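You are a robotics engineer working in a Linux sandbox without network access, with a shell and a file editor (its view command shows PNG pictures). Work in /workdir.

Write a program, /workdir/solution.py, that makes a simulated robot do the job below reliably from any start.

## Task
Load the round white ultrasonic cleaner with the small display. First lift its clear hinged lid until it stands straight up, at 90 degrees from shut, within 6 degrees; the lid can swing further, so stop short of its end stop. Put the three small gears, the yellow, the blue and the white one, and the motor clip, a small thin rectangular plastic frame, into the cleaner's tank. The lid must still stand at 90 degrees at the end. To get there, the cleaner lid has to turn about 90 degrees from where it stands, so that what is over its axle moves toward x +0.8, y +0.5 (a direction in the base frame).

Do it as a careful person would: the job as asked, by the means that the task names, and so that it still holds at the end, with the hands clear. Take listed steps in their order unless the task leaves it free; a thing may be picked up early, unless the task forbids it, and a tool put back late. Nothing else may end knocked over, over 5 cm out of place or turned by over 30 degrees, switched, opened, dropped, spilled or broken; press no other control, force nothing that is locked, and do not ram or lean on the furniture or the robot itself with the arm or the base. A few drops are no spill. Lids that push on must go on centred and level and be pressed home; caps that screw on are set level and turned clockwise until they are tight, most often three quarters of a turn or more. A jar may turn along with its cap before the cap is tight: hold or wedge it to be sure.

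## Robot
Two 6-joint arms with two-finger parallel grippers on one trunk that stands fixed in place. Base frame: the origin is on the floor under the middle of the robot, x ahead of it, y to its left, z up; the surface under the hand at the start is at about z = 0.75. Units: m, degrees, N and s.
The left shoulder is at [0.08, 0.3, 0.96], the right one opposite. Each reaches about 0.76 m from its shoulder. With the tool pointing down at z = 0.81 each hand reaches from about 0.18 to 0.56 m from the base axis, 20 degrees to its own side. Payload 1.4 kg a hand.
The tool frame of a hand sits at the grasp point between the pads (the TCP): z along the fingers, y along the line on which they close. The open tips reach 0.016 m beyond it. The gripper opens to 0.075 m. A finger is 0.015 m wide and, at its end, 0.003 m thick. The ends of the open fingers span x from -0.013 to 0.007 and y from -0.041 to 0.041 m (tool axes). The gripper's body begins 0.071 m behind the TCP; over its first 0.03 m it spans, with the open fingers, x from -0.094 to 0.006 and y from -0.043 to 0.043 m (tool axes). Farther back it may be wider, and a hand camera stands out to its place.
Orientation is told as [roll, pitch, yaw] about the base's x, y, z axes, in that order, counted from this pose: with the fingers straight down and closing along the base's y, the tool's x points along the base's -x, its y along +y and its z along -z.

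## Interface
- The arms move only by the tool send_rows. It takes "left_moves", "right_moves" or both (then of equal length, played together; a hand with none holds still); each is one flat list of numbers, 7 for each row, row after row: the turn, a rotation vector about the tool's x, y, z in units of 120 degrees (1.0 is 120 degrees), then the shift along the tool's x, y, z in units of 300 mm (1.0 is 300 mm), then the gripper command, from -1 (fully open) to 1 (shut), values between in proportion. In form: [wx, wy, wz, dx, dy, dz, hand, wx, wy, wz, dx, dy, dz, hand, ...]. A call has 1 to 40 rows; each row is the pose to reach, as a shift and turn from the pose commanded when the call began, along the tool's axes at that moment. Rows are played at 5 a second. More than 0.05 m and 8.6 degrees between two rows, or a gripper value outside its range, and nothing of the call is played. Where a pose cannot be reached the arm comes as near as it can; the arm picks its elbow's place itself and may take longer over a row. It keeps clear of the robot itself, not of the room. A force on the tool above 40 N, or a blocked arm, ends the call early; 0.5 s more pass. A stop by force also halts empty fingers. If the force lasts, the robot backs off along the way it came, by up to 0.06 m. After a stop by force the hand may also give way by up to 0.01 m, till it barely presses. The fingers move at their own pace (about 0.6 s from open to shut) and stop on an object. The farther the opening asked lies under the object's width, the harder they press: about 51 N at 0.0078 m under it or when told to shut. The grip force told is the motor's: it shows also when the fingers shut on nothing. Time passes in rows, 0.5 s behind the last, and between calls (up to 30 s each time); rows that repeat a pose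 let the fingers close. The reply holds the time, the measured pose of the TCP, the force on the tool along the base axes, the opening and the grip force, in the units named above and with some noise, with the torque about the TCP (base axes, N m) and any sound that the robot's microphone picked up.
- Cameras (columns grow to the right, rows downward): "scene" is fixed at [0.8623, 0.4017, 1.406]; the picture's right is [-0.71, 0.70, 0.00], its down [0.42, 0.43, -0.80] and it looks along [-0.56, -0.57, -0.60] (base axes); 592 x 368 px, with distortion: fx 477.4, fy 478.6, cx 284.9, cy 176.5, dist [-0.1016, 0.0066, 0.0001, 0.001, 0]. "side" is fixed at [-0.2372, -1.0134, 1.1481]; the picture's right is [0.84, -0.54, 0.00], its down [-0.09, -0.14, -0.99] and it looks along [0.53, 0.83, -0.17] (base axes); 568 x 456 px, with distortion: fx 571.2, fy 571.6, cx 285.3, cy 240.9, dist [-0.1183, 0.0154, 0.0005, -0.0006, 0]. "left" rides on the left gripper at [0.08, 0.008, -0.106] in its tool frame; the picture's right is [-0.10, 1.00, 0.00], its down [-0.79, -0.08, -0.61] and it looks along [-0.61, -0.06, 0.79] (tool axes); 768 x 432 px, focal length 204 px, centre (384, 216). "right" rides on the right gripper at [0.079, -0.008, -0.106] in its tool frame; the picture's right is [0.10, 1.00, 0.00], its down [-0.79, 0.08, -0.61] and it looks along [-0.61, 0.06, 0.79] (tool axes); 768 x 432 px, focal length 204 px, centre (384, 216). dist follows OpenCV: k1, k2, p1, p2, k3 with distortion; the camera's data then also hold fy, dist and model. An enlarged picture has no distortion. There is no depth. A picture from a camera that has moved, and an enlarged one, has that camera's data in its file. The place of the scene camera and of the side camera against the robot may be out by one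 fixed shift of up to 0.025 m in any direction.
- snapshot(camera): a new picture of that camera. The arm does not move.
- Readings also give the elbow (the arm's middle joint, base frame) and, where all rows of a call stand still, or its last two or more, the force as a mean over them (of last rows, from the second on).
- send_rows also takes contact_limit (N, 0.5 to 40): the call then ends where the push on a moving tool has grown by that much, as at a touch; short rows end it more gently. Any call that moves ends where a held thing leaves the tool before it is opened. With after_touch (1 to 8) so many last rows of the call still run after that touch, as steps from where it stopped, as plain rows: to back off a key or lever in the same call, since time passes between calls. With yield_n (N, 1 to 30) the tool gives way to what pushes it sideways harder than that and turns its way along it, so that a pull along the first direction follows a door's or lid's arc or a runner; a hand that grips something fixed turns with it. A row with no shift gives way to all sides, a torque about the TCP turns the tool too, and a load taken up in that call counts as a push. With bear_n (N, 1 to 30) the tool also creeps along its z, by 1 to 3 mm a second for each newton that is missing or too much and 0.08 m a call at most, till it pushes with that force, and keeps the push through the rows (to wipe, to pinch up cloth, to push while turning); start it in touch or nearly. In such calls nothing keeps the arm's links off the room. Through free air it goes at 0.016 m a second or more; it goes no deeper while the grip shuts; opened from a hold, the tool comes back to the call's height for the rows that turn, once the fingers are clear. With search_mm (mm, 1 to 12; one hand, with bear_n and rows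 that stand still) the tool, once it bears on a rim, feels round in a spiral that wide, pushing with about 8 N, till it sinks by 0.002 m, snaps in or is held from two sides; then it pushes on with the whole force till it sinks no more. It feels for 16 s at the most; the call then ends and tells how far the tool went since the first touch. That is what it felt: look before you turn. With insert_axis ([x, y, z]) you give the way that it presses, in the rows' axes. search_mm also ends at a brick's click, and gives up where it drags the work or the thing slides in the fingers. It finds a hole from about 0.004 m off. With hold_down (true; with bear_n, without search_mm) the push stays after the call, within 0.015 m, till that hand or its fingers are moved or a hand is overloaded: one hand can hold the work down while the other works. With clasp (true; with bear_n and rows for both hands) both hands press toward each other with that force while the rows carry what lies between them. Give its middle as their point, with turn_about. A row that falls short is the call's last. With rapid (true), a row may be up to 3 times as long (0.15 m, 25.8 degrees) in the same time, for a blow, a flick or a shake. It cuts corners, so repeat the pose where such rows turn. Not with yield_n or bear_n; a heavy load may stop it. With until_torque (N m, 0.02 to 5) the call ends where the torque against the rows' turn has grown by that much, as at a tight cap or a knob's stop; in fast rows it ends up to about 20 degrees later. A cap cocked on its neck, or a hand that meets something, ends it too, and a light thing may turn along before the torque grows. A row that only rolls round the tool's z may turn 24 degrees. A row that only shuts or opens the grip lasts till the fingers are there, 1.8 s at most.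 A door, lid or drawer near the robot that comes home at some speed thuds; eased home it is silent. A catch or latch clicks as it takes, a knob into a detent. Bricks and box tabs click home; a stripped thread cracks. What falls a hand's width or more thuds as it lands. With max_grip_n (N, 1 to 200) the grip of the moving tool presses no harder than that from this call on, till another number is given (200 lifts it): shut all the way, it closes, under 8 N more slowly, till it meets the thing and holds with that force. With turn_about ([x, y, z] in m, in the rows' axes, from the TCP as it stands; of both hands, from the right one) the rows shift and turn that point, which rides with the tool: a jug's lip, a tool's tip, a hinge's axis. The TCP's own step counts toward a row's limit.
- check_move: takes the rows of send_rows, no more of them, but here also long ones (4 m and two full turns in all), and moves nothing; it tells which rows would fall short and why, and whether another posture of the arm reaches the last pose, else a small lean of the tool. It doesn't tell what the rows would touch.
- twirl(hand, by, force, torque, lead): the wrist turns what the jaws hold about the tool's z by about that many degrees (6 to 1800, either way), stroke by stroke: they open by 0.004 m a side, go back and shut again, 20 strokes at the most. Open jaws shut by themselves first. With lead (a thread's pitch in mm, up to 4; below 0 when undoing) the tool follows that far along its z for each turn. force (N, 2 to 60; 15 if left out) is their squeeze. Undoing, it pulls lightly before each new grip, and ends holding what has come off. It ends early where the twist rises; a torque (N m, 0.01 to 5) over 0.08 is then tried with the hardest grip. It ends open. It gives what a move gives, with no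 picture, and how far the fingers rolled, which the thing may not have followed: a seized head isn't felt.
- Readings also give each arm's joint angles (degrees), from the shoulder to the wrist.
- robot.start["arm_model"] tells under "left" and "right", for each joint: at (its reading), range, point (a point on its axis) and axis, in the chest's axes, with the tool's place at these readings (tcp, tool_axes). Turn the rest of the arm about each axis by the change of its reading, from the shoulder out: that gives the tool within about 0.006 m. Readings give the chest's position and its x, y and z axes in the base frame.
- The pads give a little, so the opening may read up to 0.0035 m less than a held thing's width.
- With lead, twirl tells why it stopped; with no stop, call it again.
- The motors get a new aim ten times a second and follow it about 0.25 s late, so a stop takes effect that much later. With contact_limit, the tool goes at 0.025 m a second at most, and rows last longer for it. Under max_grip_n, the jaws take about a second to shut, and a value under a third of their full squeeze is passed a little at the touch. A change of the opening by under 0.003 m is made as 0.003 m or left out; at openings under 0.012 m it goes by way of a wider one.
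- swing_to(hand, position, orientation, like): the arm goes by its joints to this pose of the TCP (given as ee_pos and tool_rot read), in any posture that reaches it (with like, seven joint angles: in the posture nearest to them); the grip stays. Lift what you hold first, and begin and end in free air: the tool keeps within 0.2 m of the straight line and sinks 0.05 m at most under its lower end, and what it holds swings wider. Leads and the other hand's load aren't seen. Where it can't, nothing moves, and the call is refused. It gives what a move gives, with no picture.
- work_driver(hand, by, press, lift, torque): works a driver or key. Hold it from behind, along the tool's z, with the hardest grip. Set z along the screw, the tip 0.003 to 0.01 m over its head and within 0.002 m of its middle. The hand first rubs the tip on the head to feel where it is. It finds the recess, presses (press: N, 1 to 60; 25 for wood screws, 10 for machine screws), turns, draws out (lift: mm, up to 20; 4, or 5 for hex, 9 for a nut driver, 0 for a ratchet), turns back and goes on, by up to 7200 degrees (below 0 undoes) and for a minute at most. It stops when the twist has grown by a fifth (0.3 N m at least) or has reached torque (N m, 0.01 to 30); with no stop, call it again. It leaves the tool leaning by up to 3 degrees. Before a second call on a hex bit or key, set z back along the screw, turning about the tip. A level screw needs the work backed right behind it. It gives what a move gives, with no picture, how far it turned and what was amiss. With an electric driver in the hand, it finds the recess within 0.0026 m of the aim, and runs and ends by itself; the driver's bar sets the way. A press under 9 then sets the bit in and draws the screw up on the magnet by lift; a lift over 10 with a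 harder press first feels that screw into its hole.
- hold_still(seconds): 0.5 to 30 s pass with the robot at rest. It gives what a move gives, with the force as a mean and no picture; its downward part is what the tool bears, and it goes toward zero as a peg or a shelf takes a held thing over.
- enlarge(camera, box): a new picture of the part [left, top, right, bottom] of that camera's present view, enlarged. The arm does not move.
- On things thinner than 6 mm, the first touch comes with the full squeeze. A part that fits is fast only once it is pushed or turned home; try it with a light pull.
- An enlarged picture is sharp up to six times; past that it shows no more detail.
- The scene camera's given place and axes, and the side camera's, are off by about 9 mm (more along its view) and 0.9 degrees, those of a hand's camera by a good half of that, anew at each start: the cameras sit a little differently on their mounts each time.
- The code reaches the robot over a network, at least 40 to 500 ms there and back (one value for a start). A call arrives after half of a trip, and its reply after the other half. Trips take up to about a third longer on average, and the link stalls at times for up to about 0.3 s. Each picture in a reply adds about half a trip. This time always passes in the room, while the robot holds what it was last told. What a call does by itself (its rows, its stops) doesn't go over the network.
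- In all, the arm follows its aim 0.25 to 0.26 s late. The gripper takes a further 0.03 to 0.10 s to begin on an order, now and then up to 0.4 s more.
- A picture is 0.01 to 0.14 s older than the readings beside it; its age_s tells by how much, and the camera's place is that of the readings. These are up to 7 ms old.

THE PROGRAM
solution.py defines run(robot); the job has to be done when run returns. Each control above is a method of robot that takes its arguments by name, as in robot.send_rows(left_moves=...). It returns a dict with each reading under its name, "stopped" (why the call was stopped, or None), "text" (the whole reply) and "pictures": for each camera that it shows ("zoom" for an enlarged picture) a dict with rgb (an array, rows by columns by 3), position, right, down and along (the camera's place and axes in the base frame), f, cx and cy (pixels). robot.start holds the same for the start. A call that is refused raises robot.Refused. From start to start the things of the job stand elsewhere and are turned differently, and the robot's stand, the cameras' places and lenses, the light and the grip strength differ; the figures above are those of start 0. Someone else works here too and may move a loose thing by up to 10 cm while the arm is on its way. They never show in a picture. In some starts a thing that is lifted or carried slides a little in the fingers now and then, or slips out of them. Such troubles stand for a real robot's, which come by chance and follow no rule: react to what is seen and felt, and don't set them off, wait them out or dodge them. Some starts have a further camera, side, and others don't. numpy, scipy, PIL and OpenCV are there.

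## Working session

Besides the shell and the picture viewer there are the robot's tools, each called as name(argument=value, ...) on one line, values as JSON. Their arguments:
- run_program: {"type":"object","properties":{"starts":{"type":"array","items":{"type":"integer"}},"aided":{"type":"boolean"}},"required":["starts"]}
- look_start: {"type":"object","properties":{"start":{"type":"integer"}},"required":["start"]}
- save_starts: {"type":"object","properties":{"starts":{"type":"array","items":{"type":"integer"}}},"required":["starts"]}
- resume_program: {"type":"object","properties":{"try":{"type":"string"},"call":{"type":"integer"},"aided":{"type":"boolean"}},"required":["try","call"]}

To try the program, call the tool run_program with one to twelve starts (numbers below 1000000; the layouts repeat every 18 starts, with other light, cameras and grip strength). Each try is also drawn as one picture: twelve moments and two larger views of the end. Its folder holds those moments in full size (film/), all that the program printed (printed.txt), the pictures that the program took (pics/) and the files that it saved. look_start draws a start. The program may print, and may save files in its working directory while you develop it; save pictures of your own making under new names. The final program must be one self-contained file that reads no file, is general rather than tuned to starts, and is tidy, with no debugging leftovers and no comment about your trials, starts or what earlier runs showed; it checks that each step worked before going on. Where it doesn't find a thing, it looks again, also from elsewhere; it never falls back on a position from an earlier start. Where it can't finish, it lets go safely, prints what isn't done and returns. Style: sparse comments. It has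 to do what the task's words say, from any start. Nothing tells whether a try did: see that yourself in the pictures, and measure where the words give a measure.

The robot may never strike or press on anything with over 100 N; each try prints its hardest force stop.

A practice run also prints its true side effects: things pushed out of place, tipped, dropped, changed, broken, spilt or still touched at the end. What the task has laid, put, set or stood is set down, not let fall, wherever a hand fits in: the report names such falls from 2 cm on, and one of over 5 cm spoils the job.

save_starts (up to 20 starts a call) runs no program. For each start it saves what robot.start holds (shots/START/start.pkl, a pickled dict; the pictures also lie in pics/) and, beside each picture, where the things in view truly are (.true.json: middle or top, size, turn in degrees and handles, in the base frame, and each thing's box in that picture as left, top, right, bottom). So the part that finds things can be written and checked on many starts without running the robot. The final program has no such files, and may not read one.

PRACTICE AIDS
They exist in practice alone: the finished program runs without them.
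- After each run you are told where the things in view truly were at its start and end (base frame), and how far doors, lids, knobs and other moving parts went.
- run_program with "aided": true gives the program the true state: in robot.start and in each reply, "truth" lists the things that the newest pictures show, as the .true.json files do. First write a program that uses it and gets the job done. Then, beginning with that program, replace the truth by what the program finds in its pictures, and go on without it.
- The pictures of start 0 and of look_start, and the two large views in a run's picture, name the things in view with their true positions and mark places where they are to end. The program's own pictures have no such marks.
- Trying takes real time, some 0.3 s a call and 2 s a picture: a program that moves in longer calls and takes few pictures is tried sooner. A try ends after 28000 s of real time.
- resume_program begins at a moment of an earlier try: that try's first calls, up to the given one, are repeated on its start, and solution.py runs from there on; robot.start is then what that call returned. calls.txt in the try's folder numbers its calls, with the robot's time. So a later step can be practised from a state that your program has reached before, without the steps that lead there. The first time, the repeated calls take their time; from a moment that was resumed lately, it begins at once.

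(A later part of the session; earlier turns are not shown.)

```bash
cd /workdir && cat src/a_*.py src/b_*.py src/c_*.py
```

```text
"""Open the ultrasonic cleaner's lid to 90 degrees and set three gears and the motor clip into its tank."""
from contextlib import suppress
from functools import cached_property

import cv2
import numpy as np
from scipy import ndimage
from scipy.spatial import cKDTree
from scipy.spatial.transform import Rotation

TABLE, TABLE_STEP = 0.75, 0.005
UP = np.array([0.0, 0.0, 1.0])
DOWNWARD = np.diag([-1.0, 1.0, -1.0])
JOINTS = [0, 1, 3, 4, 5, 6]
RANDOM = np.random.default_rng(0)


class Trouble(Exception):
    """A step that could not be done."""


class NoView(Trouble):
    """Something that no camera gets to see."""


def unit(v):
    return v / np.linalg.norm(v, axis=-1, keepdims=True)


def turn(vector):
    return Rotation.from_rotvec(vector).as_matrix()


def turn_of(matrix):
    return Rotation.from_matrix(matrix).as_rotvec()


def squared_up(matrix):
    u, _, v = np.linalg.svd(matrix)
    return u @ v


def heading(v):
    return np.degrees(np.arctan2(v[1], v[0]))


def along(degrees):
    a = np.radians(degrees)
    return np.stack([np.cos(a), np.sin(a), 0 * a], -1)


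def attitude(yaw, tilt):
    """Tool axes with level jaws, the fingers leaning out by tilt toward the heading yaw."""
    yaw, tilt = np.broadcast_arrays(yaw, tilt)
    angles = np.stack([0 * yaw, -tilt, yaw], -1)
    return Rotation.from_euler("xyz", angles, degrees=True).as_matrix() @ DOWNWARD


def skew(v):
    return np.cross(np.eye(3), np.asarray(v)[..., None, :])


class Chain:
    """Kinematics of one arm; joint angles may come in batches."""

    def __init__(self, model, chest, axes):
        self.home = np.radians(model["at"])[JOINTS]
        self.low, self.high = np.radians(model["range"])[JOINTS].T
        self.points = chest + np.array(model["point"])[JOINTS] @ axes
        self.axes = unit(np.array(model["axis"])[JOINTS] @ axes)
        self.tcp = chest + np.array(model["tcp"]) @ axes
        self.tool = squared_up((np.array(model["tool_axes"]) @ axes).T)
        upper, fore = self.points[2] - self.points[1], self.points[3] - self.points[2]
        straight = self.home[2] - np.arccos(unit(upper) @ unit(fore))
        self.low, self.high = self.low + np.radians(2.5), self.high - np.radians(2.5)
        self.low[2] = straight + np.radians(6)
        self.skews = skew(self.axes)

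    def frames(self, q):
        """TCP, tool axes, and each joint's place and axis."""
        d = np.asarray(q) - self.home
        rot, shift = np.eye(3), np.zeros(d.shape[:-1] + (3,))
        points, axes = [], []
        for j, k in enumerate(self.skews):
            points.append(rot @ self.points[j] + shift)
            axes.append(rot @ self.axes[j] + 0 * shift)
            a = d[..., j, None, None]
            rot = rot @ (np.eye(3) + np.sin(a) * k + (1 - np.cos(a)) * (k @ k))
            shift = points[-1] - rot @ self.points[j]
        return rot @ self.tcp + shift, rot @ self.tool, np.stack(points, -2), np.stack(axes, -2)

    @staticmethod
    def jacobian(p, points, axes):
        return np.concatenate([np.cross(axes, p[..., None, :] - points), axes], -1).swapaxes(-1, -2)

    def solve(self, p, rot, q=None, frames=None, rounds=30):
        """Joint angles for poses, and whether they reach them."""
        p, rot = np.asarray(p, float), np.asarray(rot)
        shape = np.broadcast_shapes(p.shape[:-1], rot.shape[:-2])
        p = np.broadcast_to(p, shape + (3,)).reshape(-1, 3)
        rot = np.broadcast_to(rot, shape + (3, 3)).reshape(-1, 3, 3)
        q = np.broadcast_to(self.home if q is None else q, shape + (6,)).reshape(-1, 6).copy()
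        scale = np.array([1, 1, 1, 0.15, 0.15, 0.15])
        for _ in range(rounds):
            at, axes_now, points, axes = (frames or self.frames)(q)
            miss = np.hstack([p - at, turn_of(rot @ axes_now.swapaxes(1, 2))]) * scale
            reached = np.abs(miss).max(1) < 1e-4
            if reached.all():
                break
            jac = self.jacobian(at, points, axes) * scale[:, None]
            jt = jac.swapaxes(1, 2)
            step = np.linalg.solve(jt @ jac + 2e-5 * np.eye(6), jt @ miss[..., None])[..., 0]
            step /= np.maximum(1, np.abs(step).max(1, keepdims=True) / 0.4)
            q = np.clip(q + step, self.low, self.high)
        return q.reshape(shape + (6,)), reached.reshape(shape)


def plane_grid(centre, half, step, z):
    n = int(round(half / step))
    offsets = np.arange(-n, n + 1) * step
    x, y = np.meshgrid(centre[0] + offsets, centre[1] + offsets, indexing="ij")
    return np.stack([x, y, np.full_like(x, z)], -1)


def climb(score, start, spread, rounds=12, count=100):
    """The values near start with the best score; score takes a batch of them."""
    best, spread = np.array(start, float), np.array(spread, float)
    for _ in range(rounds):
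        tried = best + spread * RANDOM.normal(size=(count, len(best)))
        tried = tried[np.argsort(-score(tried))[:count // 10]]
        best, spread = tried.mean(0), 0.55 * spread + 0.45 * tried.std(0)
    return best, score(best[None])[0]


# Errors of one arm: its joints' offsets, sag and play, the camera's mount and the place of its base.
OFFSET, SAG, PLAY, MOUNT, BASE = slice(0, 6), slice(6, 10), 10, slice(11, 17), slice(17, 23)
ERROR_MEAN = np.r_[[0] * 6, -0.02, -0.012, -0.07, -0.07, -0.002, [0] * 12]
ERROR_SIZE = np.r_[[0.04] * 6, 0.006, 0.008, 0.015, 0.04, 0.0005, [0.005] * 3, [0.01] * 3, [0.006] * 3, [0.01] * 3]
VIEW_SLACK = np.array([0.0005] * 3 + [0.0018] * 3)


class Model:
    """Where one hand and its camera truly are, given the joint readings."""

    def __init__(self, chain):
        self.chain = chain
        self.errors = ERROR_MEAN.copy()
        self.last_way = np.zeros(6)
        self.tips_seen = []

    def loads(self, q, last_way=None):
        """The levers of the hand's weight about the joints that sag, and the side of its play that each joint is on."""
        p, rot, points, axes = self.chain.frames(q)
        levers = np.cross(axes, (p + rot @ [-0.03, 0, -0.09])[..., None, :] - points)[..., 2]
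        return levers[..., 1:5], np.clip((self.last_way if last_way is None else last_way) + levers / 0.004, -1, 1)

    def frames(self, q, last_way=None):
        e = self.errors
        levers, sides = self.loads(q, last_way)
        bent = q + e[OFFSET] + e[PLAY] * sides
        bent[..., 1:5] += e[SAG] * levers
        p, rot, points, axes = self.chain.frames(bent)
        lean, foot = turn(e[BASE][3:]), self.chain.points[0]
        shift = foot + e[BASE][:3] - lean @ foot
        return p @ lean.T + shift, lean @ rot, points @ lean.T + shift, axes @ lean.T

    def solve(self, p, rot, q=None):
        return self.chain.solve(p, rot, q, self.frames)

    def mount(self, errors=None):
        e = (self.errors if errors is None else errors)[MOUNT]
        return self.camera_place + e[:3], turn(e[3:]) @ self.camera_axes

    def camera(self, q, last_way=None):
        """The camera's place and axes, and how they change with the errors."""
        p, rot, points, axes = self.frames(q, last_way)
        place, mounted = self.mount()
        place = p + rot @ place
        jac = np.zeros((6, len(ERROR_SIZE)))
        jac[:, OFFSET] = self.chain.jacobian(place, points, axes)
        levers, sides = self.loads(q, last_way)
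        jac[:, SAG] = jac[:, 1:5] * levers
        jac[:, PLAY] = jac[:, OFFSET] @ sides
        jac[:, MOUNT] = np.kron(np.eye(2), rot)
        jac[:, BASE] = np.eye(6)
        jac[:3, BASE][:, 3:] = -skew(place - self.chain.points[0])
        return place, rot @ mounted, jac

    def tip_misses(self, errors):
        """How far the fingertips are seen from where the mount puts them, in standard errors."""
        place, axes = self.mount(errors)
        local = (np.array([tip for tip, _ in self.tips_seen]) - place) @ axes
        return (local[:, :2] / local[:, 2:] - [ray[:2] for _, ray in self.tips_seen]).ravel() / 0.0008


class View:
    """One standpoint of a hand's camera."""

    def __init__(self, model, q, opening):
        self.model, self.q, self.last_way, self.opening = model, q, model.last_way, opening
        self.slack = np.zeros(6)
        self.links = 0
        self.update()

    def update(self):
        place, axes, self.jac = self.model.camera(self.q, self.last_way)
        self.place, self.axes = place + self.slack[:3], turn(self.slack[3:]) @ axes

    def on_plane(self, rays, z=TABLE):
        d = rays @ self.axes.T
        return self.place + d * (z - self.place[2]) / np.minimum(d[..., 2:], -1e-3)


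def chroma(rgb):
    v = np.log(rgb.astype(np.float32) + 6)
    return np.stack([v[..., 0] - v[..., 1], v[..., 1] - v[..., 2]], -1)


class Picture:
    """A picture, seen from its view's best known camera pose."""

    def __init__(self, data, view):
        self.rgb, self.view = np.ascontiguousarray(data["rgb"]), view
        self.k = np.array([[data["f"], 0, data["cx"] - 0.5], [0, data["f"], data["cy"] - 0.5], [0, 0, 1]])

    def project(self, points):
        local = (points - self.view.place) @ self.view.axes
        return local[..., :2] / np.maximum(local[..., 2:], 1e-4) * self.k[0, 0] + self.k[:2, 2]

    def rays(self, uv):
        return np.concatenate([(uv - self.k[:2, 2]) / self.k[0, 0], np.ones(uv.shape[:-1] + (1,))], -1)

    def sample(self, image, points, outside=np.nan):
        """Values of an image of this picture at a two-dimensional array of points."""
        uv = np.clip(self.project(points), -9, 9999).astype(np.float32)
        return cv2.remap(image, uv[..., 0], uv[..., 1], cv2.INTER_LINEAR, borderValue=[outside] * 3)

    @cached_property
    def hidden(self):
        """Where the hand is in the way."""
        place, axes = self.view.model.mount()
        mask = np.zeros(self.rgb.shape[:2], np.uint8)
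        for part in hand_parts(self.view.opening):
            local = ((part[:, None] + 0.002 * np.vstack([np.eye(3), -np.eye(3)])).reshape(-1, 3) - place) @ axes
            uv = local[:, :2] / local[:, 2:] * self.k[0, 0] + self.k[:2, 2]
            cv2.fillConvexPoly(mask, cv2.convexHull(np.round(uv).astype(np.int32)), 1)
        return mask > 0

    @cached_property
    def shade(self):
        grey = cv2.GaussianBlur(self.rgb[..., :2].mean(2, dtype=np.float32), (0, 0), 0.7)
        return np.where(self.hidden, np.nan, np.log(grey + 10)).astype(np.float32)

    @cached_property
    def tint(self):
        """Red over green and green over blue, against the table's."""
        return chroma(cv2.GaussianBlur(self.rgb.astype(np.float32), (0, 0), 1.1)) - self.view.model.wood

    @cached_property
    def foreign(self):
        """From 0 on bare table to 1 on anything of another colour."""
        red, green = np.moveaxis(self.tint, -1, 0)
        off = np.maximum(np.abs(red - 0.35 * green) / 0.1, np.abs(green) / 0.2) + 2 * (self.shade < 3.5)
        return np.where(self.hidden, np.nan, np.clip(off - 0.5, 0, 1)).astype(np.float32)

    @cached_property
    def wood(self):
        return cv2.medianBlur((self.foreign < 0.5).astype(np.uint8), 3).astype(np.float32)


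def bare_table(pictures):
    """A grid on the table's plane, and where the pictures show wood; with no pictures, everywhere."""
    grid = plane_grid((0.5, 0), 0.4, TABLE_STEP, TABLE)
    wood = np.array([p.sample(p.wood, grid) for p in pictures]).reshape(-1, *grid.shape[:2])
    return grid, (wood > 0.9).sum(0) >= np.maximum(min(2, len(wood)), 0.3 * np.isfinite(wood).sum(0))


def wood_colour(pictures, earlier):
    """The commonest warm tint in a camera's pictures, where the other camera's earlier ones show the table."""
    grid, bare = bare_table(earlier)
    tints = np.vstack([p.sample(chroma(cv2.blur(p.rgb, (5, 5))), grid)[bare] for p in pictures])
    counts, red, green = np.histogram2d(*tints.T, bins=60, range=[[-0.15, 0.5], [0.2, 0.7]])
    i, j = np.unravel_index(ndimage.gaussian_filter(counts, 2).argmax(), counts.shape)
    return np.float32([red[i:i + 2].mean(), green[j:j + 2].mean()])


def find_fingertips(pictures):
    """Each open fingertip and its ray: the fingers are what stays dark while the view changes."""
    first = pictures[0]
    place, axes = first.view.model.mount()
    steady = np.sort([p.rgb[..., 0] for p in pictures], 0)[-2]
    seen = []
    for side in (-1, 1):
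        tip = np.array([0.0055, side * (first.view.opening / 2 + 0.0015), 0.016])
        local = (tip - place) @ axes
        corner = np.round((first.k @ local)[:2] / local[2]).astype(int) - 45
        patch = steady[corner[1]:corner[1] + 100, corner[0]:corner[0] + 90]
        patch = cv2.resize(patch, None, fx=4, fy=4, interpolation=cv2.INTER_LINEAR)
        level = cv2.threshold(patch, 0, 1, cv2.THRESH_OTSU)[0]
        labels, _ = ndimage.label(patch < level)
        finger = labels == np.bincount(labels[-1], minlength=2)[1:].argmax() + 1
        rows, columns = np.nonzero(finger)
        if len(rows) and rows.min() > 0:
            apex = np.array([columns[rows < rows.min() + 6].mean(), rows.min()])
            seen.append((tip, first.rays(corner + (apex + 0.5) / 4 - 0.5)))
    return seen


class Calibration:
    """Finds the arms' errors from the table's grain, matched between views of the hands' cameras."""

    def __init__(self, models):
        self.models, self.views, self.links = models, [], []
        self.sift = cv2.SIFT_create(2500, contrastThreshold=0.01, edgeThreshold=15)

    def find_features(self, picture):
        view, step = picture.view, 0.0007
        height = view.place[2] - TABLE
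        ahead = view.axes[:, 2] * [1, 1, 0]
        grid = plane_grid(view.place + 0.6 * height * ahead, min(0.28, 0.06 + 1.1 * height), step, TABLE)
        usable = picture.sample(picture.wood, grid) > 0.9
        distance = np.linalg.norm(grid - view.place, axis=-1)
        depth = (grid - view.place) @ view.axes[:, 2]
        usable &= (depth * distance / (height * picture.k[0, 0]) < 0.0025) & (distance < 2.3 * height)
        grey = np.log(picture.sample(picture.rgb.sum(2, dtype=np.float32), grid, 0) + 15)
        weight = usable.astype(np.float32)
        grey -= cv2.GaussianBlur(grey * weight, (0, 0), 8) / (cv2.GaussianBlur(weight, (0, 0), 8) + 1e-6)
        grey = np.clip(128 + 500 * grey * weight, 0, 255).astype(np.uint8)
        found = self.sift.detect(grey, cv2.erode(usable.astype(np.uint8), np.ones((9, 9))))
        upright = [cv2.KeyPoint(*k.pt, k.size, 0, k.response, k.octave) for k in {k.pt: k for k in found}.values()]
        view.rays, view.looks, view.focal = np.zeros((0, 3)), None, picture.k[0, 0]
        if len(upright) > 20:
            upright, view.looks = self.sift.compute(grey, upright)
            spots = grid[0, 0] + np.array([[k.pt[1], k.pt[0], 0] for k in upright]) * step
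            view.rays = picture.rays(picture.project(spots))

    def match(self, a, b, reach):
        pa, pb = a.on_plane(a.rays)[:, :2], b.on_plane(b.rays)[:, :2]
        unlike = (a.looks ** 2).sum(1)[:, None] + (b.looks ** 2).sum(1) - 2 * a.looks @ b.looks.T
        apart = np.hypot(pa[:, :1] - pb[:, 0], pa[:, 1:] - pb[:, 1])
        unlike[apart > max(reach, 0.02)] = 1e9
        best, rows = unlike.argmin(1), np.arange(len(pa))
        first = unlike[rows, best].copy()
        unlike[rows, best] = 1e9
        i = np.flatnonzero((first < 0.6 * unlike.min(1)) & (first < 1.2e5) & (apart[rows, best] < reach))
        if len(i) < 15:
            return
        _, agree = cv2.findHomography(pa[i], pb[best[i]], cv2.RANSAC, 0.001)
        i = i[agree.ravel() > 0] if agree is not None else []
        if len(i) >= 15:
            i = np.random.default_rng(0).permutation(i)[:70]
            self.links.append((a, b, a.rays[i], b.rays[best[i]]))

    def add(self, picture):
        view = picture.view
        self.find_features(picture)
        if view.looks is None:
            return
        tree = cKDTree(view.on_plane(view.rays))
        shared = [np.isfinite(tree.query(v.on_plane(v.rays), distance_upper_bound=0.01)[0]).sum() for v in self.views]
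        settled = sum(v.model is view.model and v.links > 0 for v in self.views) >= 5
        for n in np.argsort(shared)[::-1][:7]:
            if shared[n] > 30:
                self.match(view, self.views[n], 0.012 if settled else 0.045)
        self.views.append(view)
        self.adjust()
        sound = [link for link in self.links if np.median(np.abs(self.transfer(*link)[0])) < 1]
        if len(sound) < len(self.links):
            self.links = sound
            self.adjust()
        for v in self.views:
            v.links = sum(v in link[:2] for link in self.links)

    @staticmethod
    def transfer(a, b, rays_a, rays_b):
        """Pixel misses in view b of table points of view a, and their change with both poses."""
        spots = a.on_plane(rays_a)
        da, db = spots - a.place, spots - b.place
        local = db @ b.axes
        flat = local[:, :2] / local[:, 2:]
        lens = np.concatenate([np.broadcast_to(np.eye(2), (len(flat), 2, 2)), -flat[..., None]], 2)
        lens = b.focal * lens / local[:, 2, None, None] @ b.axes.T
        slide = lens @ (np.eye(3) - (da / da[:, 2:])[..., None] * UP)
        jac = np.concatenate([slide, -slide @ skew(da), -lens, lens @ skew(db)], 2)
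        return b.focal * (flat - rays_b[:, :2]), jac

    def adjust(self):
        n = len(ERROR_SIZE)
        sizes = np.r_[np.tile(ERROR_SIZE, len(self.models)), np.tile(VIEW_SLACK, len(self.views))]
        means = np.r_[np.tile(ERROR_MEAN, len(self.models)), np.zeros(6 * len(self.views))]
        first = n * len(self.models)
        slot = {v: slice(6 * i, 6 * i + 6) for i, v in enumerate(self.views)}
        for soft in (8, 3, 1, 0.6, 0.5, 0.5):
            poses = np.zeros((6 * len(self.views), len(sizes)))
            poses[:, first:] = np.eye(len(poses))
            for v in self.views:
                poses[slot[v], n * self.models.index(v.model):][:, :n] = v.jac
            normal, pull = np.zeros((len(poses), len(poses))), np.zeros(len(poses))
            for a, b, rays_a, rays_b in self.links:
                miss, jac = self.transfer(a, b, rays_a, rays_b)
                weight = np.repeat(1.5 / (1 + (miss ** 2).sum(1) / soft ** 2) ** 2, 2)
                index, jac = np.r_[slot[a], slot[b]], jac.reshape(-1, 12)
                normal[np.ix_(index, index)] += jac.T * weight @ jac
                pull[index] += jac.T @ (weight * miss.ravel())
            values = np.concatenate([m.errors for m in self.models] + [v.slack for v in self.views])
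            trust = sizes ** -2.0
            trust[first:] /= np.repeat(1 + (values[first:] ** 2 * trust[first:]).reshape(-1, 6).sum(1) / 12, 6)
            normal = poses.T @ normal @ poses + np.diag(trust)
            pull = poses.T @ pull + (values - means) * trust
            for i, m in enumerate(self.models):
                if m.tips_seen:
                    miss = m.tip_misses(m.errors)
                    jac = np.array([m.tip_misses(m.errors + d) - miss for d in 1e-6 * np.eye(n)]) / 1e-6
                    normal[n * i:n * i + n, n * i:n * i + n] += jac @ jac.T
                    pull[n * i:n * i + n] += jac @ miss
            values -= np.linalg.solve(normal, pull)
            for i, m in enumerate(self.models):
                m.errors = values[n * i:n * i + n].copy()
            for v in self.views:
                v.slack = values[first:][slot[v]].copy()
                v.update()


# A finger's outline in the tool's x and z, with its thickness there.
FINGER = np.array([[0.007, 0.016, 0.003], [-0.005, 0.016, 0.003], [0.007, -0.012, 0.008], [-0.033, -0.012, 0.008],
                   [0.007, -0.033, 0.017], [-0.055, -0.033, 0.017], [0.007, -0.05, 0.025], [-0.097, -0.05, 0.025],
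                   [0.007, -0.068, 0.025], [-0.097, -0.068, 0.025]])


def box(low, high):
    return np.array(np.meshgrid(*zip(low, high))).reshape(3, -1).T


def hand_parts(opening):
    """Corners of the hand's convex pieces in the tool frame."""
    parts = []
    for side in (-1, 1):
        for k in range(0, len(FINGER) - 2, 2):
            x, z, thick = FINGER[k:k + 4].T
            parts.append(np.vstack([np.c_[x, side * (opening / 2 + t), z] for t in (0 * thick, thick)]))
    return parts + [box((-0.097, -0.043, -0.09), (0.007, 0.043, -0.062)), box((-0.073, -0.029, -0.15), (-0.015, 0.029, -0.09))]


def hand_points(opening):
    """Points on the fingers, the gripper's body and the camera in the tool frame, for one or many openings."""
    levels = np.array([16, 13, 9, 4, -3, -12, -19, -26, -33, -37, -41, -45, -50, -68]) / 1000
    back, front = (np.stack([np.interp(levels, edge[:, 1], column) for column in edge.T], 1)
                   for edge in (FINGER[-2::-2], FINGER[::-2]))
    x, z, thick = np.vstack([back, (back + front) / 2, front]).T
    fingers = np.vstack([np.c_[x, side * t, z] for side in (-1, 1) for t in (0 * thick, thick)])
    body = np.array(np.meshgrid(np.linspace(-0.097, 0.007, 5), np.linspace(-0.043, 0.043, 4), [-0.09, -0.062]))
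    stalk = np.linspace([0, 0, -0.1], [0.07, 0, -0.118], 5)
    shut = np.vstack([fingers, body.reshape(3, -1).T, stalk, box((0.074, -0.02, -0.136), (0.104, 0.02, -0.106))])
    travel = np.zeros_like(shut)
    travel[:len(fingers), 1] = np.repeat([-0.5, 0.5], len(fingers) // 2)
    return shut + np.multiply.outer(opening, travel)


def pinch_offset(rot):
    """From the TCP to the spot that the pads close over when the fingertips stand on the table."""
    corners = np.array([[0.007, 0, 0.004], [0.007, 0, 0.013], [0.005, 0, 0.016], [-0.004, 0, 0.016], [-0.012, 0, 0.008]])
    tip = np.vstack([np.linspace(a, b, int(np.linalg.norm(b - a) / 0.0004)) for a, b in zip(corners, corners[1:])])
    tip = tip @ rot.swapaxes(-1, -2)
    lowest = tip[..., 2:].min(-2)
    near = tip[..., 2:] < lowest[..., None, :] + 0.003
    return np.concatenate([(tip[..., :2] * near).sum(-2) / near.sum(-2), lowest], -1)
```

```bash
cd /workdir && cat src/d_*.py src/e_*.py
```

```text
OPEN, EMPTY, NOTHING = 0.075, 0.002, np.zeros((0, 3))
JOINT_LAG = np.radians([0.18, 0.62, 0.45, 0.22, 0.35, 0.2])
WIDE = (128, 0, 640, 288)


def camera_pose(data):
    return np.array(data["position"], float), squared_up(np.c_[data["right"], data["down"], data["along"]])


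class Arm:
    """One arm: its moves, made in joint space with the joints' friction allowed for, and its camera."""

    def __init__(self, robot, side):
        self.robot, self.side, start = robot, side, robot.start
        self.chain = Chain(start["arm_model"][side], np.array(start["chest position"]), np.array(start["chest axes"]))
        self.model = Model(self.chain)
        place, axes = camera_pose(start["pictures"][side])
        self.model.camera_place = self.chain.tool.T @ (place - self.chain.tcp)
        self.model.camera_axes = self.chain.tool.T @ axes
        self.q, self.in_step = self.chain.home.copy(), True
        self.read(start)
        self.aim, self.asked, self.load = self.q.copy(), OPEN, NOTHING
        self.view = self.way_out = None

    def read(self, reply):
        self.reply = reply
        self.opening = reply[self.side + "_grip_width"]
        self.angles = np.radians(reply[self.side + "_joint angles"])[JOINTS]
        rot = Rotation.from_euler("xyz", reply[self.side + "_tool_rot"], degrees=True).as_matrix() @ DOWNWARD
        self.fuse(np.array(reply[self.side + "_ee_pos"]), rot, 1500)

    def fuse(self, p, rot, turn_weight):
        """Joint angles from their coarse readings and the finer reading of the pose."""
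        q, weight = self.angles.copy(), np.r_[[1e4] * 3, [turn_weight] * 3, [1500] * 6]
        for _ in range(2):
            at, axes_now, points, axes = self.chain.frames(q)
            miss = np.r_[p - at, turn_of(rot @ axes_now.T), self.angles - q]
            jac = np.vstack([self.chain.jacobian(at, points, axes), np.eye(6)])
            q += np.linalg.lstsq(jac * weight[:, None], miss * weight, rcond=None)[0]
        self.model.last_way = np.clip(self.model.last_way + (q - self.q) / 0.002, -1, 1)
        self.q = q

    def pose(self):
        return self.model.frames(self.q)[:2]

    def send(self, aims, opening=None, **options):
        """Play one row for each set of joint angles."""
        self.asked = self.asked if opening is None else opening
        grip = float(np.clip(1 - 2 * self.asked / OPEN, -1, 1))
        aims = np.clip(aims, self.chain.low - 0.03, self.chain.high + 0.03)
        aims = np.vstack([self.aim, aims])
        pieces = 1 + self.strides(aims, 0.046, 0.14).astype(int)
        aims = np.vstack([np.linspace(a, b, n + 1)[1:] for a, b, n in zip(aims, aims[1:], pieces)])
        for batch in np.split(aims, range(40, len(aims), 40)):
            p0, rot0, _, _ = self.chain.frames(self.aim)
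            p, rot, _, _ = self.chain.frames(batch)
            rows = np.c_[np.degrees(turn_of(rot0.T @ rot)) / 120, (p - p0) @ rot0 / 0.3, np.full(len(p), grip)]
            self.read(self.robot.send_rows(**{self.side + "_moves": rows.ravel().tolist()}, **options))
            self.aim = batch[-1]
            if self.reply["stopped"]:
                self.aim, self.in_step = self.q.copy(), False
                raise Trouble("the arm was stopped: " + self.reply["stopped"])
            if len(self.load) and self.opening < EMPTY:
                raise Trouble("the fingers have lost their hold")

    def strides(self, path, shift, swing):
        """The steps of a path in units of a shift or a swing of the tool, whichever gives more."""
        p, rot, _, _ = self.chain.frames(path)
        turned = np.linalg.norm(turn_of(rot[1:] @ rot[:-1].swapaxes(1, 2)), axis=1)
        return np.maximum(np.linalg.norm(np.diff(p, axis=0), axis=1) / shift, turned / swing)

    def regain_step(self):
        """After a stop the commanded pose is unknown: command the present one anew."""
        aim = self.q.copy()
        p, rot, _, _ = self.chain.frames(aim)
        angles = Rotation.from_matrix(rot @ DOWNWARD).as_euler("xyz", degrees=True)
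        self.read(self.robot.swing_to(hand=self.side, position=p.tolist(), orientation=angles.tolist(),
                                      like=list(self.reply[self.side + "_joint angles"])))
        self.aim, self.in_step = aim, True

    def follow(self, path, speed=0.03, opening=None, **options):
        """Go through the joint angles of path, easing in and out, at most speed metres a row."""
        path = np.vstack([self.q, path])
        fine = np.vstack([path[:1]] + [np.linspace(a, b, 13)[1:] for a, b in zip(path, path[1:])])
        cost = np.maximum(self.strides(fine, speed, min(0.115, 9 * speed)), np.abs(np.diff(fine, axis=0)).max(1) / 0.13)
        clock = np.r_[0, np.cumsum(cost + 1e-9)]
        count = int(np.ceil(clock[-1])) + 2
        pace = np.minimum(np.minimum(np.arange(1, count + 1), np.arange(count, 0, -1)) / 3, 1)
        while pace.sum() < clock[-1]:
            pace = np.insert(pace, len(pace) // 2, 1)
        ticks = np.cumsum(pace) / pace.sum() * clock[-1]
        wanted = np.stack([np.interp(ticks, clock, column) for column in fine.T], 1)
        lead, aims = np.clip((self.aim - self.q) / JOINT_LAG, -1, 1), []
        for before, now in zip(np.vstack([self.q, wanted]), wanted):
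            lead = np.clip(lead + (now - before) / 0.002, -1, 1)
            aims.append(now + lead * JOINT_LAG)
        self.send(np.array(aims + aims[-1:]), opening, **options)

    def reach(self, p, rot):
        """Joint angles for poses in the arm's usual posture, and whether they reach them."""
        seed = self.chain.home + np.zeros(np.shape(p)[:-1] + (1,))
        out = p - self.chain.points[0]
        seed[..., 0] = np.arctan2(out[..., 1], out[..., 0])
        return self.model.solve(p, rot, seed)

    def straight(self, p, rot, start=None):
        """Joint angles along the straight way to a pose."""
        start = self.q if start is None else start
        p0, rot0, _, _ = self.model.frames(start)
        swing = turn_of(rot @ rot0.T)
        n = int(max(np.linalg.norm(p - p0) / 0.01, np.linalg.norm(swing) / 0.08)) + 1
        share = np.arange(1, n + 1)[:, None] / n
        return self.model.solve(p0 + share * (p - p0), turn(share * swing) @ rot0, start)[0]

    def go(self, p, rot, speed, opening=None):
        self.follow(self.straight(p, rot), speed, opening)

    def close_in(self, p, rot, back, within, press=0.0):
        """Go straight to a pose; where friction leaves the tool off it, go back a little and aim beyond."""
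        bias = np.zeros(3)
        for attempt in range(5):
            self.go(p + bias - press * unit(back), rot, 0.008)
            miss = p - self.pose()[0]
            miss[2] *= not press
            if np.linalg.norm(miss @ rot / within) < 1 + 0.15 * attempt:
                return
            bias += 0.6 * np.clip(miss, -0.004, 0.004)
            self.go(p + bias + back, rot, 0.012)
        raise Trouble("the hand does not get to its place")

    def set_jaws(self, opening, rows=3, **options):
        """The joints are eased first: under strain the hand would slide as the fingers move."""
        self.send(np.tile(self.q, (2, 1)))
        self.send(np.tile(self.aim, (rows, 1)), opening, **options)

    def look(self, window):
        """A picture of a window of the camera's field, taken at rest."""
        for _ in range(3):
            data = self.robot.enlarge(camera=self.side, box=[float(v) for v in window])["pictures"]["zoom"]
            place, axes = camera_pose(data)
            rot, before = axes @ self.model.camera_axes.T, self.q
            self.fuse(place - rot @ self.model.camera_place, rot, 3000)
            if np.abs(self.q - before).max() < 0.002:
                break
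        return Picture(data, View(self.model, self.q, self.opening))

    def look_at(self, point, radius):
        """An enlarged picture of a ball around a point, taken from the place of the last wide one."""
        local = (point - self.view.place) @ self.view.axes
        centre = np.array([384, 216]) + 204 * local[:2] / max(local[2], 0.02)
        half = np.clip(204 * radius * np.linalg.norm(local) / max(local[2], 0.02) ** 2, 36, 200) * np.array([16 / 9, 1])
        centre = np.clip(centre, half, [768, 432] - half)
        picture = self.look((*(centre - half), *(centre + half)))
        picture.view.slack = self.view.slack
        picture.view.update()
        return picture

    def drift(self, p):
        """How far the hand, near the last view, truly is from where the model puts it."""
        return self.view.slack[:3] + np.cross(self.view.slack[3:], p - self.view.place)


# The cleaner, measured from the middle of its rim with x toward the lid's tab.
BODY, MOUTH, LID, RIM, DEPTH = 0.066, 0.053, 0.063, 0.088, 0.057
LID_ANGLES = np.arange(0, 108, 0.5)
BAND = (-0.0154, -0.0084)
PIVOT = np.array([-0.069, 0, 0.003])
TAB = np.array([[0.0597, -0.0127, 0.001], [0.0762, 0.0127, 0.005]])
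HINGE = np.array([[-0.073, -0.013, 0.001], [-0.055, 0.013, 0.006]])
DISPLAY = np.array([[0.0747, -0.0363, -0.052], [0.095, 0.0055, -0.052]])
PANEL = np.array([[0.05, -0.047, -RIM], [0.103, 0.044, -0.049]])


def outline(corners, eye, count=8):
    """Points round a flat box as it is seen from eye, and the outward directions across the view."""
    middle, half = corners.mean(0), (corners[1] - corners[0]) / 2
    out = np.repeat([[1, 0, 0], [-1, 0, 0], [0, 1, 0], [0, -1, 0]], count, 0)
    edge = np.cross(UP, out)
    points = middle + half * (out + edge * np.tile(np.linspace(-0.8, 0.8, count), 4)[:, None])
    across = unit(np.cross(edge, points - eye))
    across *= np.where((across * out).sum(1, keepdims=True) < 0, -1, 1)
    return points + half * UP * np.sign(across), across


def contrast(picture, points, across, width, full=0.5):
    """How much lighter the picture is on the side that across points to, from -1 to 1."""
    light, dark = (picture.sample(picture.shade, points + side * width * across) for side in (1, -1))
    return np.tanh((light - dark) / full)


def band_spots(pictures):
    """The likeliest places of the cleaner, by its dark band, best first."""
    step = 0.003
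    grid = plane_grid((0.5, 0), 0.45, step, TABLE + RIM + np.mean(BAND))
    i, j = np.indices(grid.shape[:2], dtype=np.float32)
    votes = 0
    for p in pictures:
        below, band, above = (p.sample(p.shade, grid + z * UP) for z in (-0.008, 0, 0.008))
        ridge = np.nan_to_num(np.clip(np.minimum(below, above) - band, -0.1, 0.4))
        facing = np.arctan2(p.view.place[1] - grid[..., 1], p.view.place[0] - grid[..., 0])
        angles = (np.float32(facing + a) for a in np.radians(np.arange(-60, 61, 5)))
        seen = sum(cv2.remap(ridge, j + BODY / step * np.sin(a), i + BODY / step * np.cos(a), cv2.INTER_LINEAR)
                   for a in angles)
        votes = votes + np.maximum(seen / 25, 0) ** 2
    peaks = (votes == ndimage.maximum_filter(votes, 21)) & (votes > max(0.015, 0.4 * votes.max()))
    return grid[peaks][np.argsort(-votes[peaks])][:3]


class Cleaner:
    """The cleaner's pose and its lid's angle, fitted to edges in pictures."""

    def __init__(self, spot, angle):
        self.pose = np.array([spot[0], spot[1], TABLE + RIM, 0, 0, 0])
        self.angle = angle

    @staticmethod
    def axes_of(pose):
        return turn(pose[..., 3:] * [1, 1, 0]) @ turn(pose[..., 3:] * UP)

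    @property
    def middle(self):
        return self.pose[:3]

    @property
    def axes(self):
        return self.axes_of(self.pose)

    def lid_frame(self, angle):
        """Origin and axes that carry the shut lid's measures to this angle."""
        swing = turn(np.radians(angle)[..., None] * [0, -1, 0])
        return self.middle + (PIVOT - swing @ PIVOT) @ self.axes.T, self.axes @ swing

    @property
    def floor(self):
        return self.middle - DEPTH * self.axes[:, 2]

    def angle_of(self, point):
        """The angle at which the lid's plane passes through a point."""
        x, _, z = (point - self.middle) @ self.axes - PIVOT
        return np.degrees(np.arctan2(z, x))

    def edges(self, picture, fittings):
        """The edges that a picture should show: points, directions across, and whether their sign is known."""
        eye = (picture.view.place - self.middle) @ self.axes
        ring = along(np.arange(0, 360, 5))
        near = ring[ring @ eye > BODY + 0.015]
        edges = [(near * BODY + z * UP, 0 * near + side * UP, True) for z, side in zip(BAND, (-1, 1))]
        edges.append((ring * MOUTH, 0.7 * ring, False))
        if fittings:
            points, across = outline(DISPLAY, eye, 12)
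            to_eye = (eye - points) / (eye - points)[:, 2:]
            sight = points[:, None] + to_eye[:, None] * np.linspace(0, -DISPLAY[0, 2], 8)[:, None]
            seen = np.linalg.norm(sight[..., :2], axis=-1).min(1) > BODY + 0.002
            edges.append((points[seen], across[seen], True))
            if self.angle < 1:
                edges += [(*outline(corners, eye), True) for corners in (TAB, HINGE)]
        return [edge for edge in edges if len(edge[0])]

    def scorer(self, pictures, widths, fittings=True):
        """A function that tells how well poses near the present one agree with the pictures."""
        expected = [(picture, edge) for picture in pictures for edge in self.edges(picture, fittings)]

        def score(poses):
            axes, total = self.axes_of(poses).swapaxes(1, 2), 0
            for picture, (points, across, signed) in expected:
                for width in widths:
                    seen = contrast(picture, poses[:, None, :3] + points @ axes, across @ axes, width)
                    total = total + np.nansum(seen - 0.15 if signed else 0.5 * np.abs(seen) - 0.1, 1)
            return total / len(widths) - 0.5 * ((poses[:, 3:5] / 0.03) ** 2).sum(1)
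        return score

    def fit(self, pictures):
        """Find the pose from a rough place. Gives the score for each picture."""
        for widths, size in (((0.002, 0.004), 0.003), ((0.0007, 0.002), 0.001), ((0.0006, 0.0015), 0.0005)):
            self.pose = climb(self.scorer(pictures, widths, False), self.pose, size * np.array([1, 1, 1, 10, 10, 0]))[0]
        yaws, scores = np.radians(np.arange(0, 360, 10)), []
        for yaw in yaws:
            self.pose[5] = yaw
            poses = self.pose + np.radians(np.arange(-5, 5.0))[:, None] * np.eye(6)[5]
            scores.append(self.scorer(pictures, (0.001, 0.002))(poses).max())
        self.pose[5] = yaws[np.argmax(scores)]
        self.pose, score = climb(self.scorer(pictures, (0.0008, 0.002)), self.pose, [0] * 5 + [0.06], 8, 50)
        return score / len(pictures)

    def shift_seen(self, picture):
        """How far off its place a picture shows the cleaner, or None if it is not there."""
        score = self.scorer([picture], (0.0008, 0.002))

        def plausible(poses):
            return score(poses) - ((poses - self.pose) ** 2).sum(1) / 0.0025 ** 2
        pose, total = climb(plausible, self.pose, [0.003] * 3 + [0] * 3, 14, 200)
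        return (pose - self.pose)[:3] if total > 4 else None

    def lid_scores(self, picture, shift):
        """How well a picture shows the lid's dark tab at each of the lid's angles."""
        aside, scores = shift + np.linspace(-0.005, 0.005, 11)[:, None, None] * self.axes[:, 1], []
        for origin, axes in zip(*self.lid_frame(LID_ANGLES)):
            points, across = outline(TAB, (picture.view.place - shift - origin) @ axes)
            seen = contrast(picture, aside + origin + points @ axes.T, across @ axes.T, 0.0012, 0.4)
            sides = np.nan_to_num(seen).reshape(len(aside), 4, -1).mean(2)
            scores.append((sides.mean(1) + sides.min(1)).max())
        return np.array(scores)

    def distance(self, points, lid=True):
        """Signed distance of points from the cleaner."""
        local = (points - self.middle) @ self.axes
        r, z = np.hypot(local[..., 0], local[..., 1]), local[..., 2]
        wall = np.maximum(r - BODY, MOUTH + 0.05 * np.minimum(z, 0) - r)
        gaps = [corner_distance(wall, z), corner_distance(r - BODY, z + DEPTH), box_distance(local, PANEL),
                box_distance(local, HINGE)]
        if lid:
            gaps.append(self.lid_distance(points, self.angle))
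        return np.min(gaps, 0)

    def lid_distance(self, points, angle, tab=True):
        origin, axes = self.lid_frame(angle)
        local = (points - origin[..., None, :]) @ axes
        disc = corner_distance(np.hypot(local[..., 0], local[..., 1]) - LID, np.abs(local[..., 2] - 0.0035) - 0.0035)
        return np.minimum(disc, box_distance(local, TAB)) if tab else disc


def corner_distance(*beyond):
    """Signed distance from a solid, given how far points lie beyond each of its square sides."""
    return np.sqrt(sum(np.maximum(b, 0) ** 2 for b in beyond)) + np.minimum(np.max(beyond, 0), 0)


def box_distance(points, corners):
    return corner_distance(*np.moveaxis(np.maximum(corners[0] - points, points - corners[1]), -1, 0))
```

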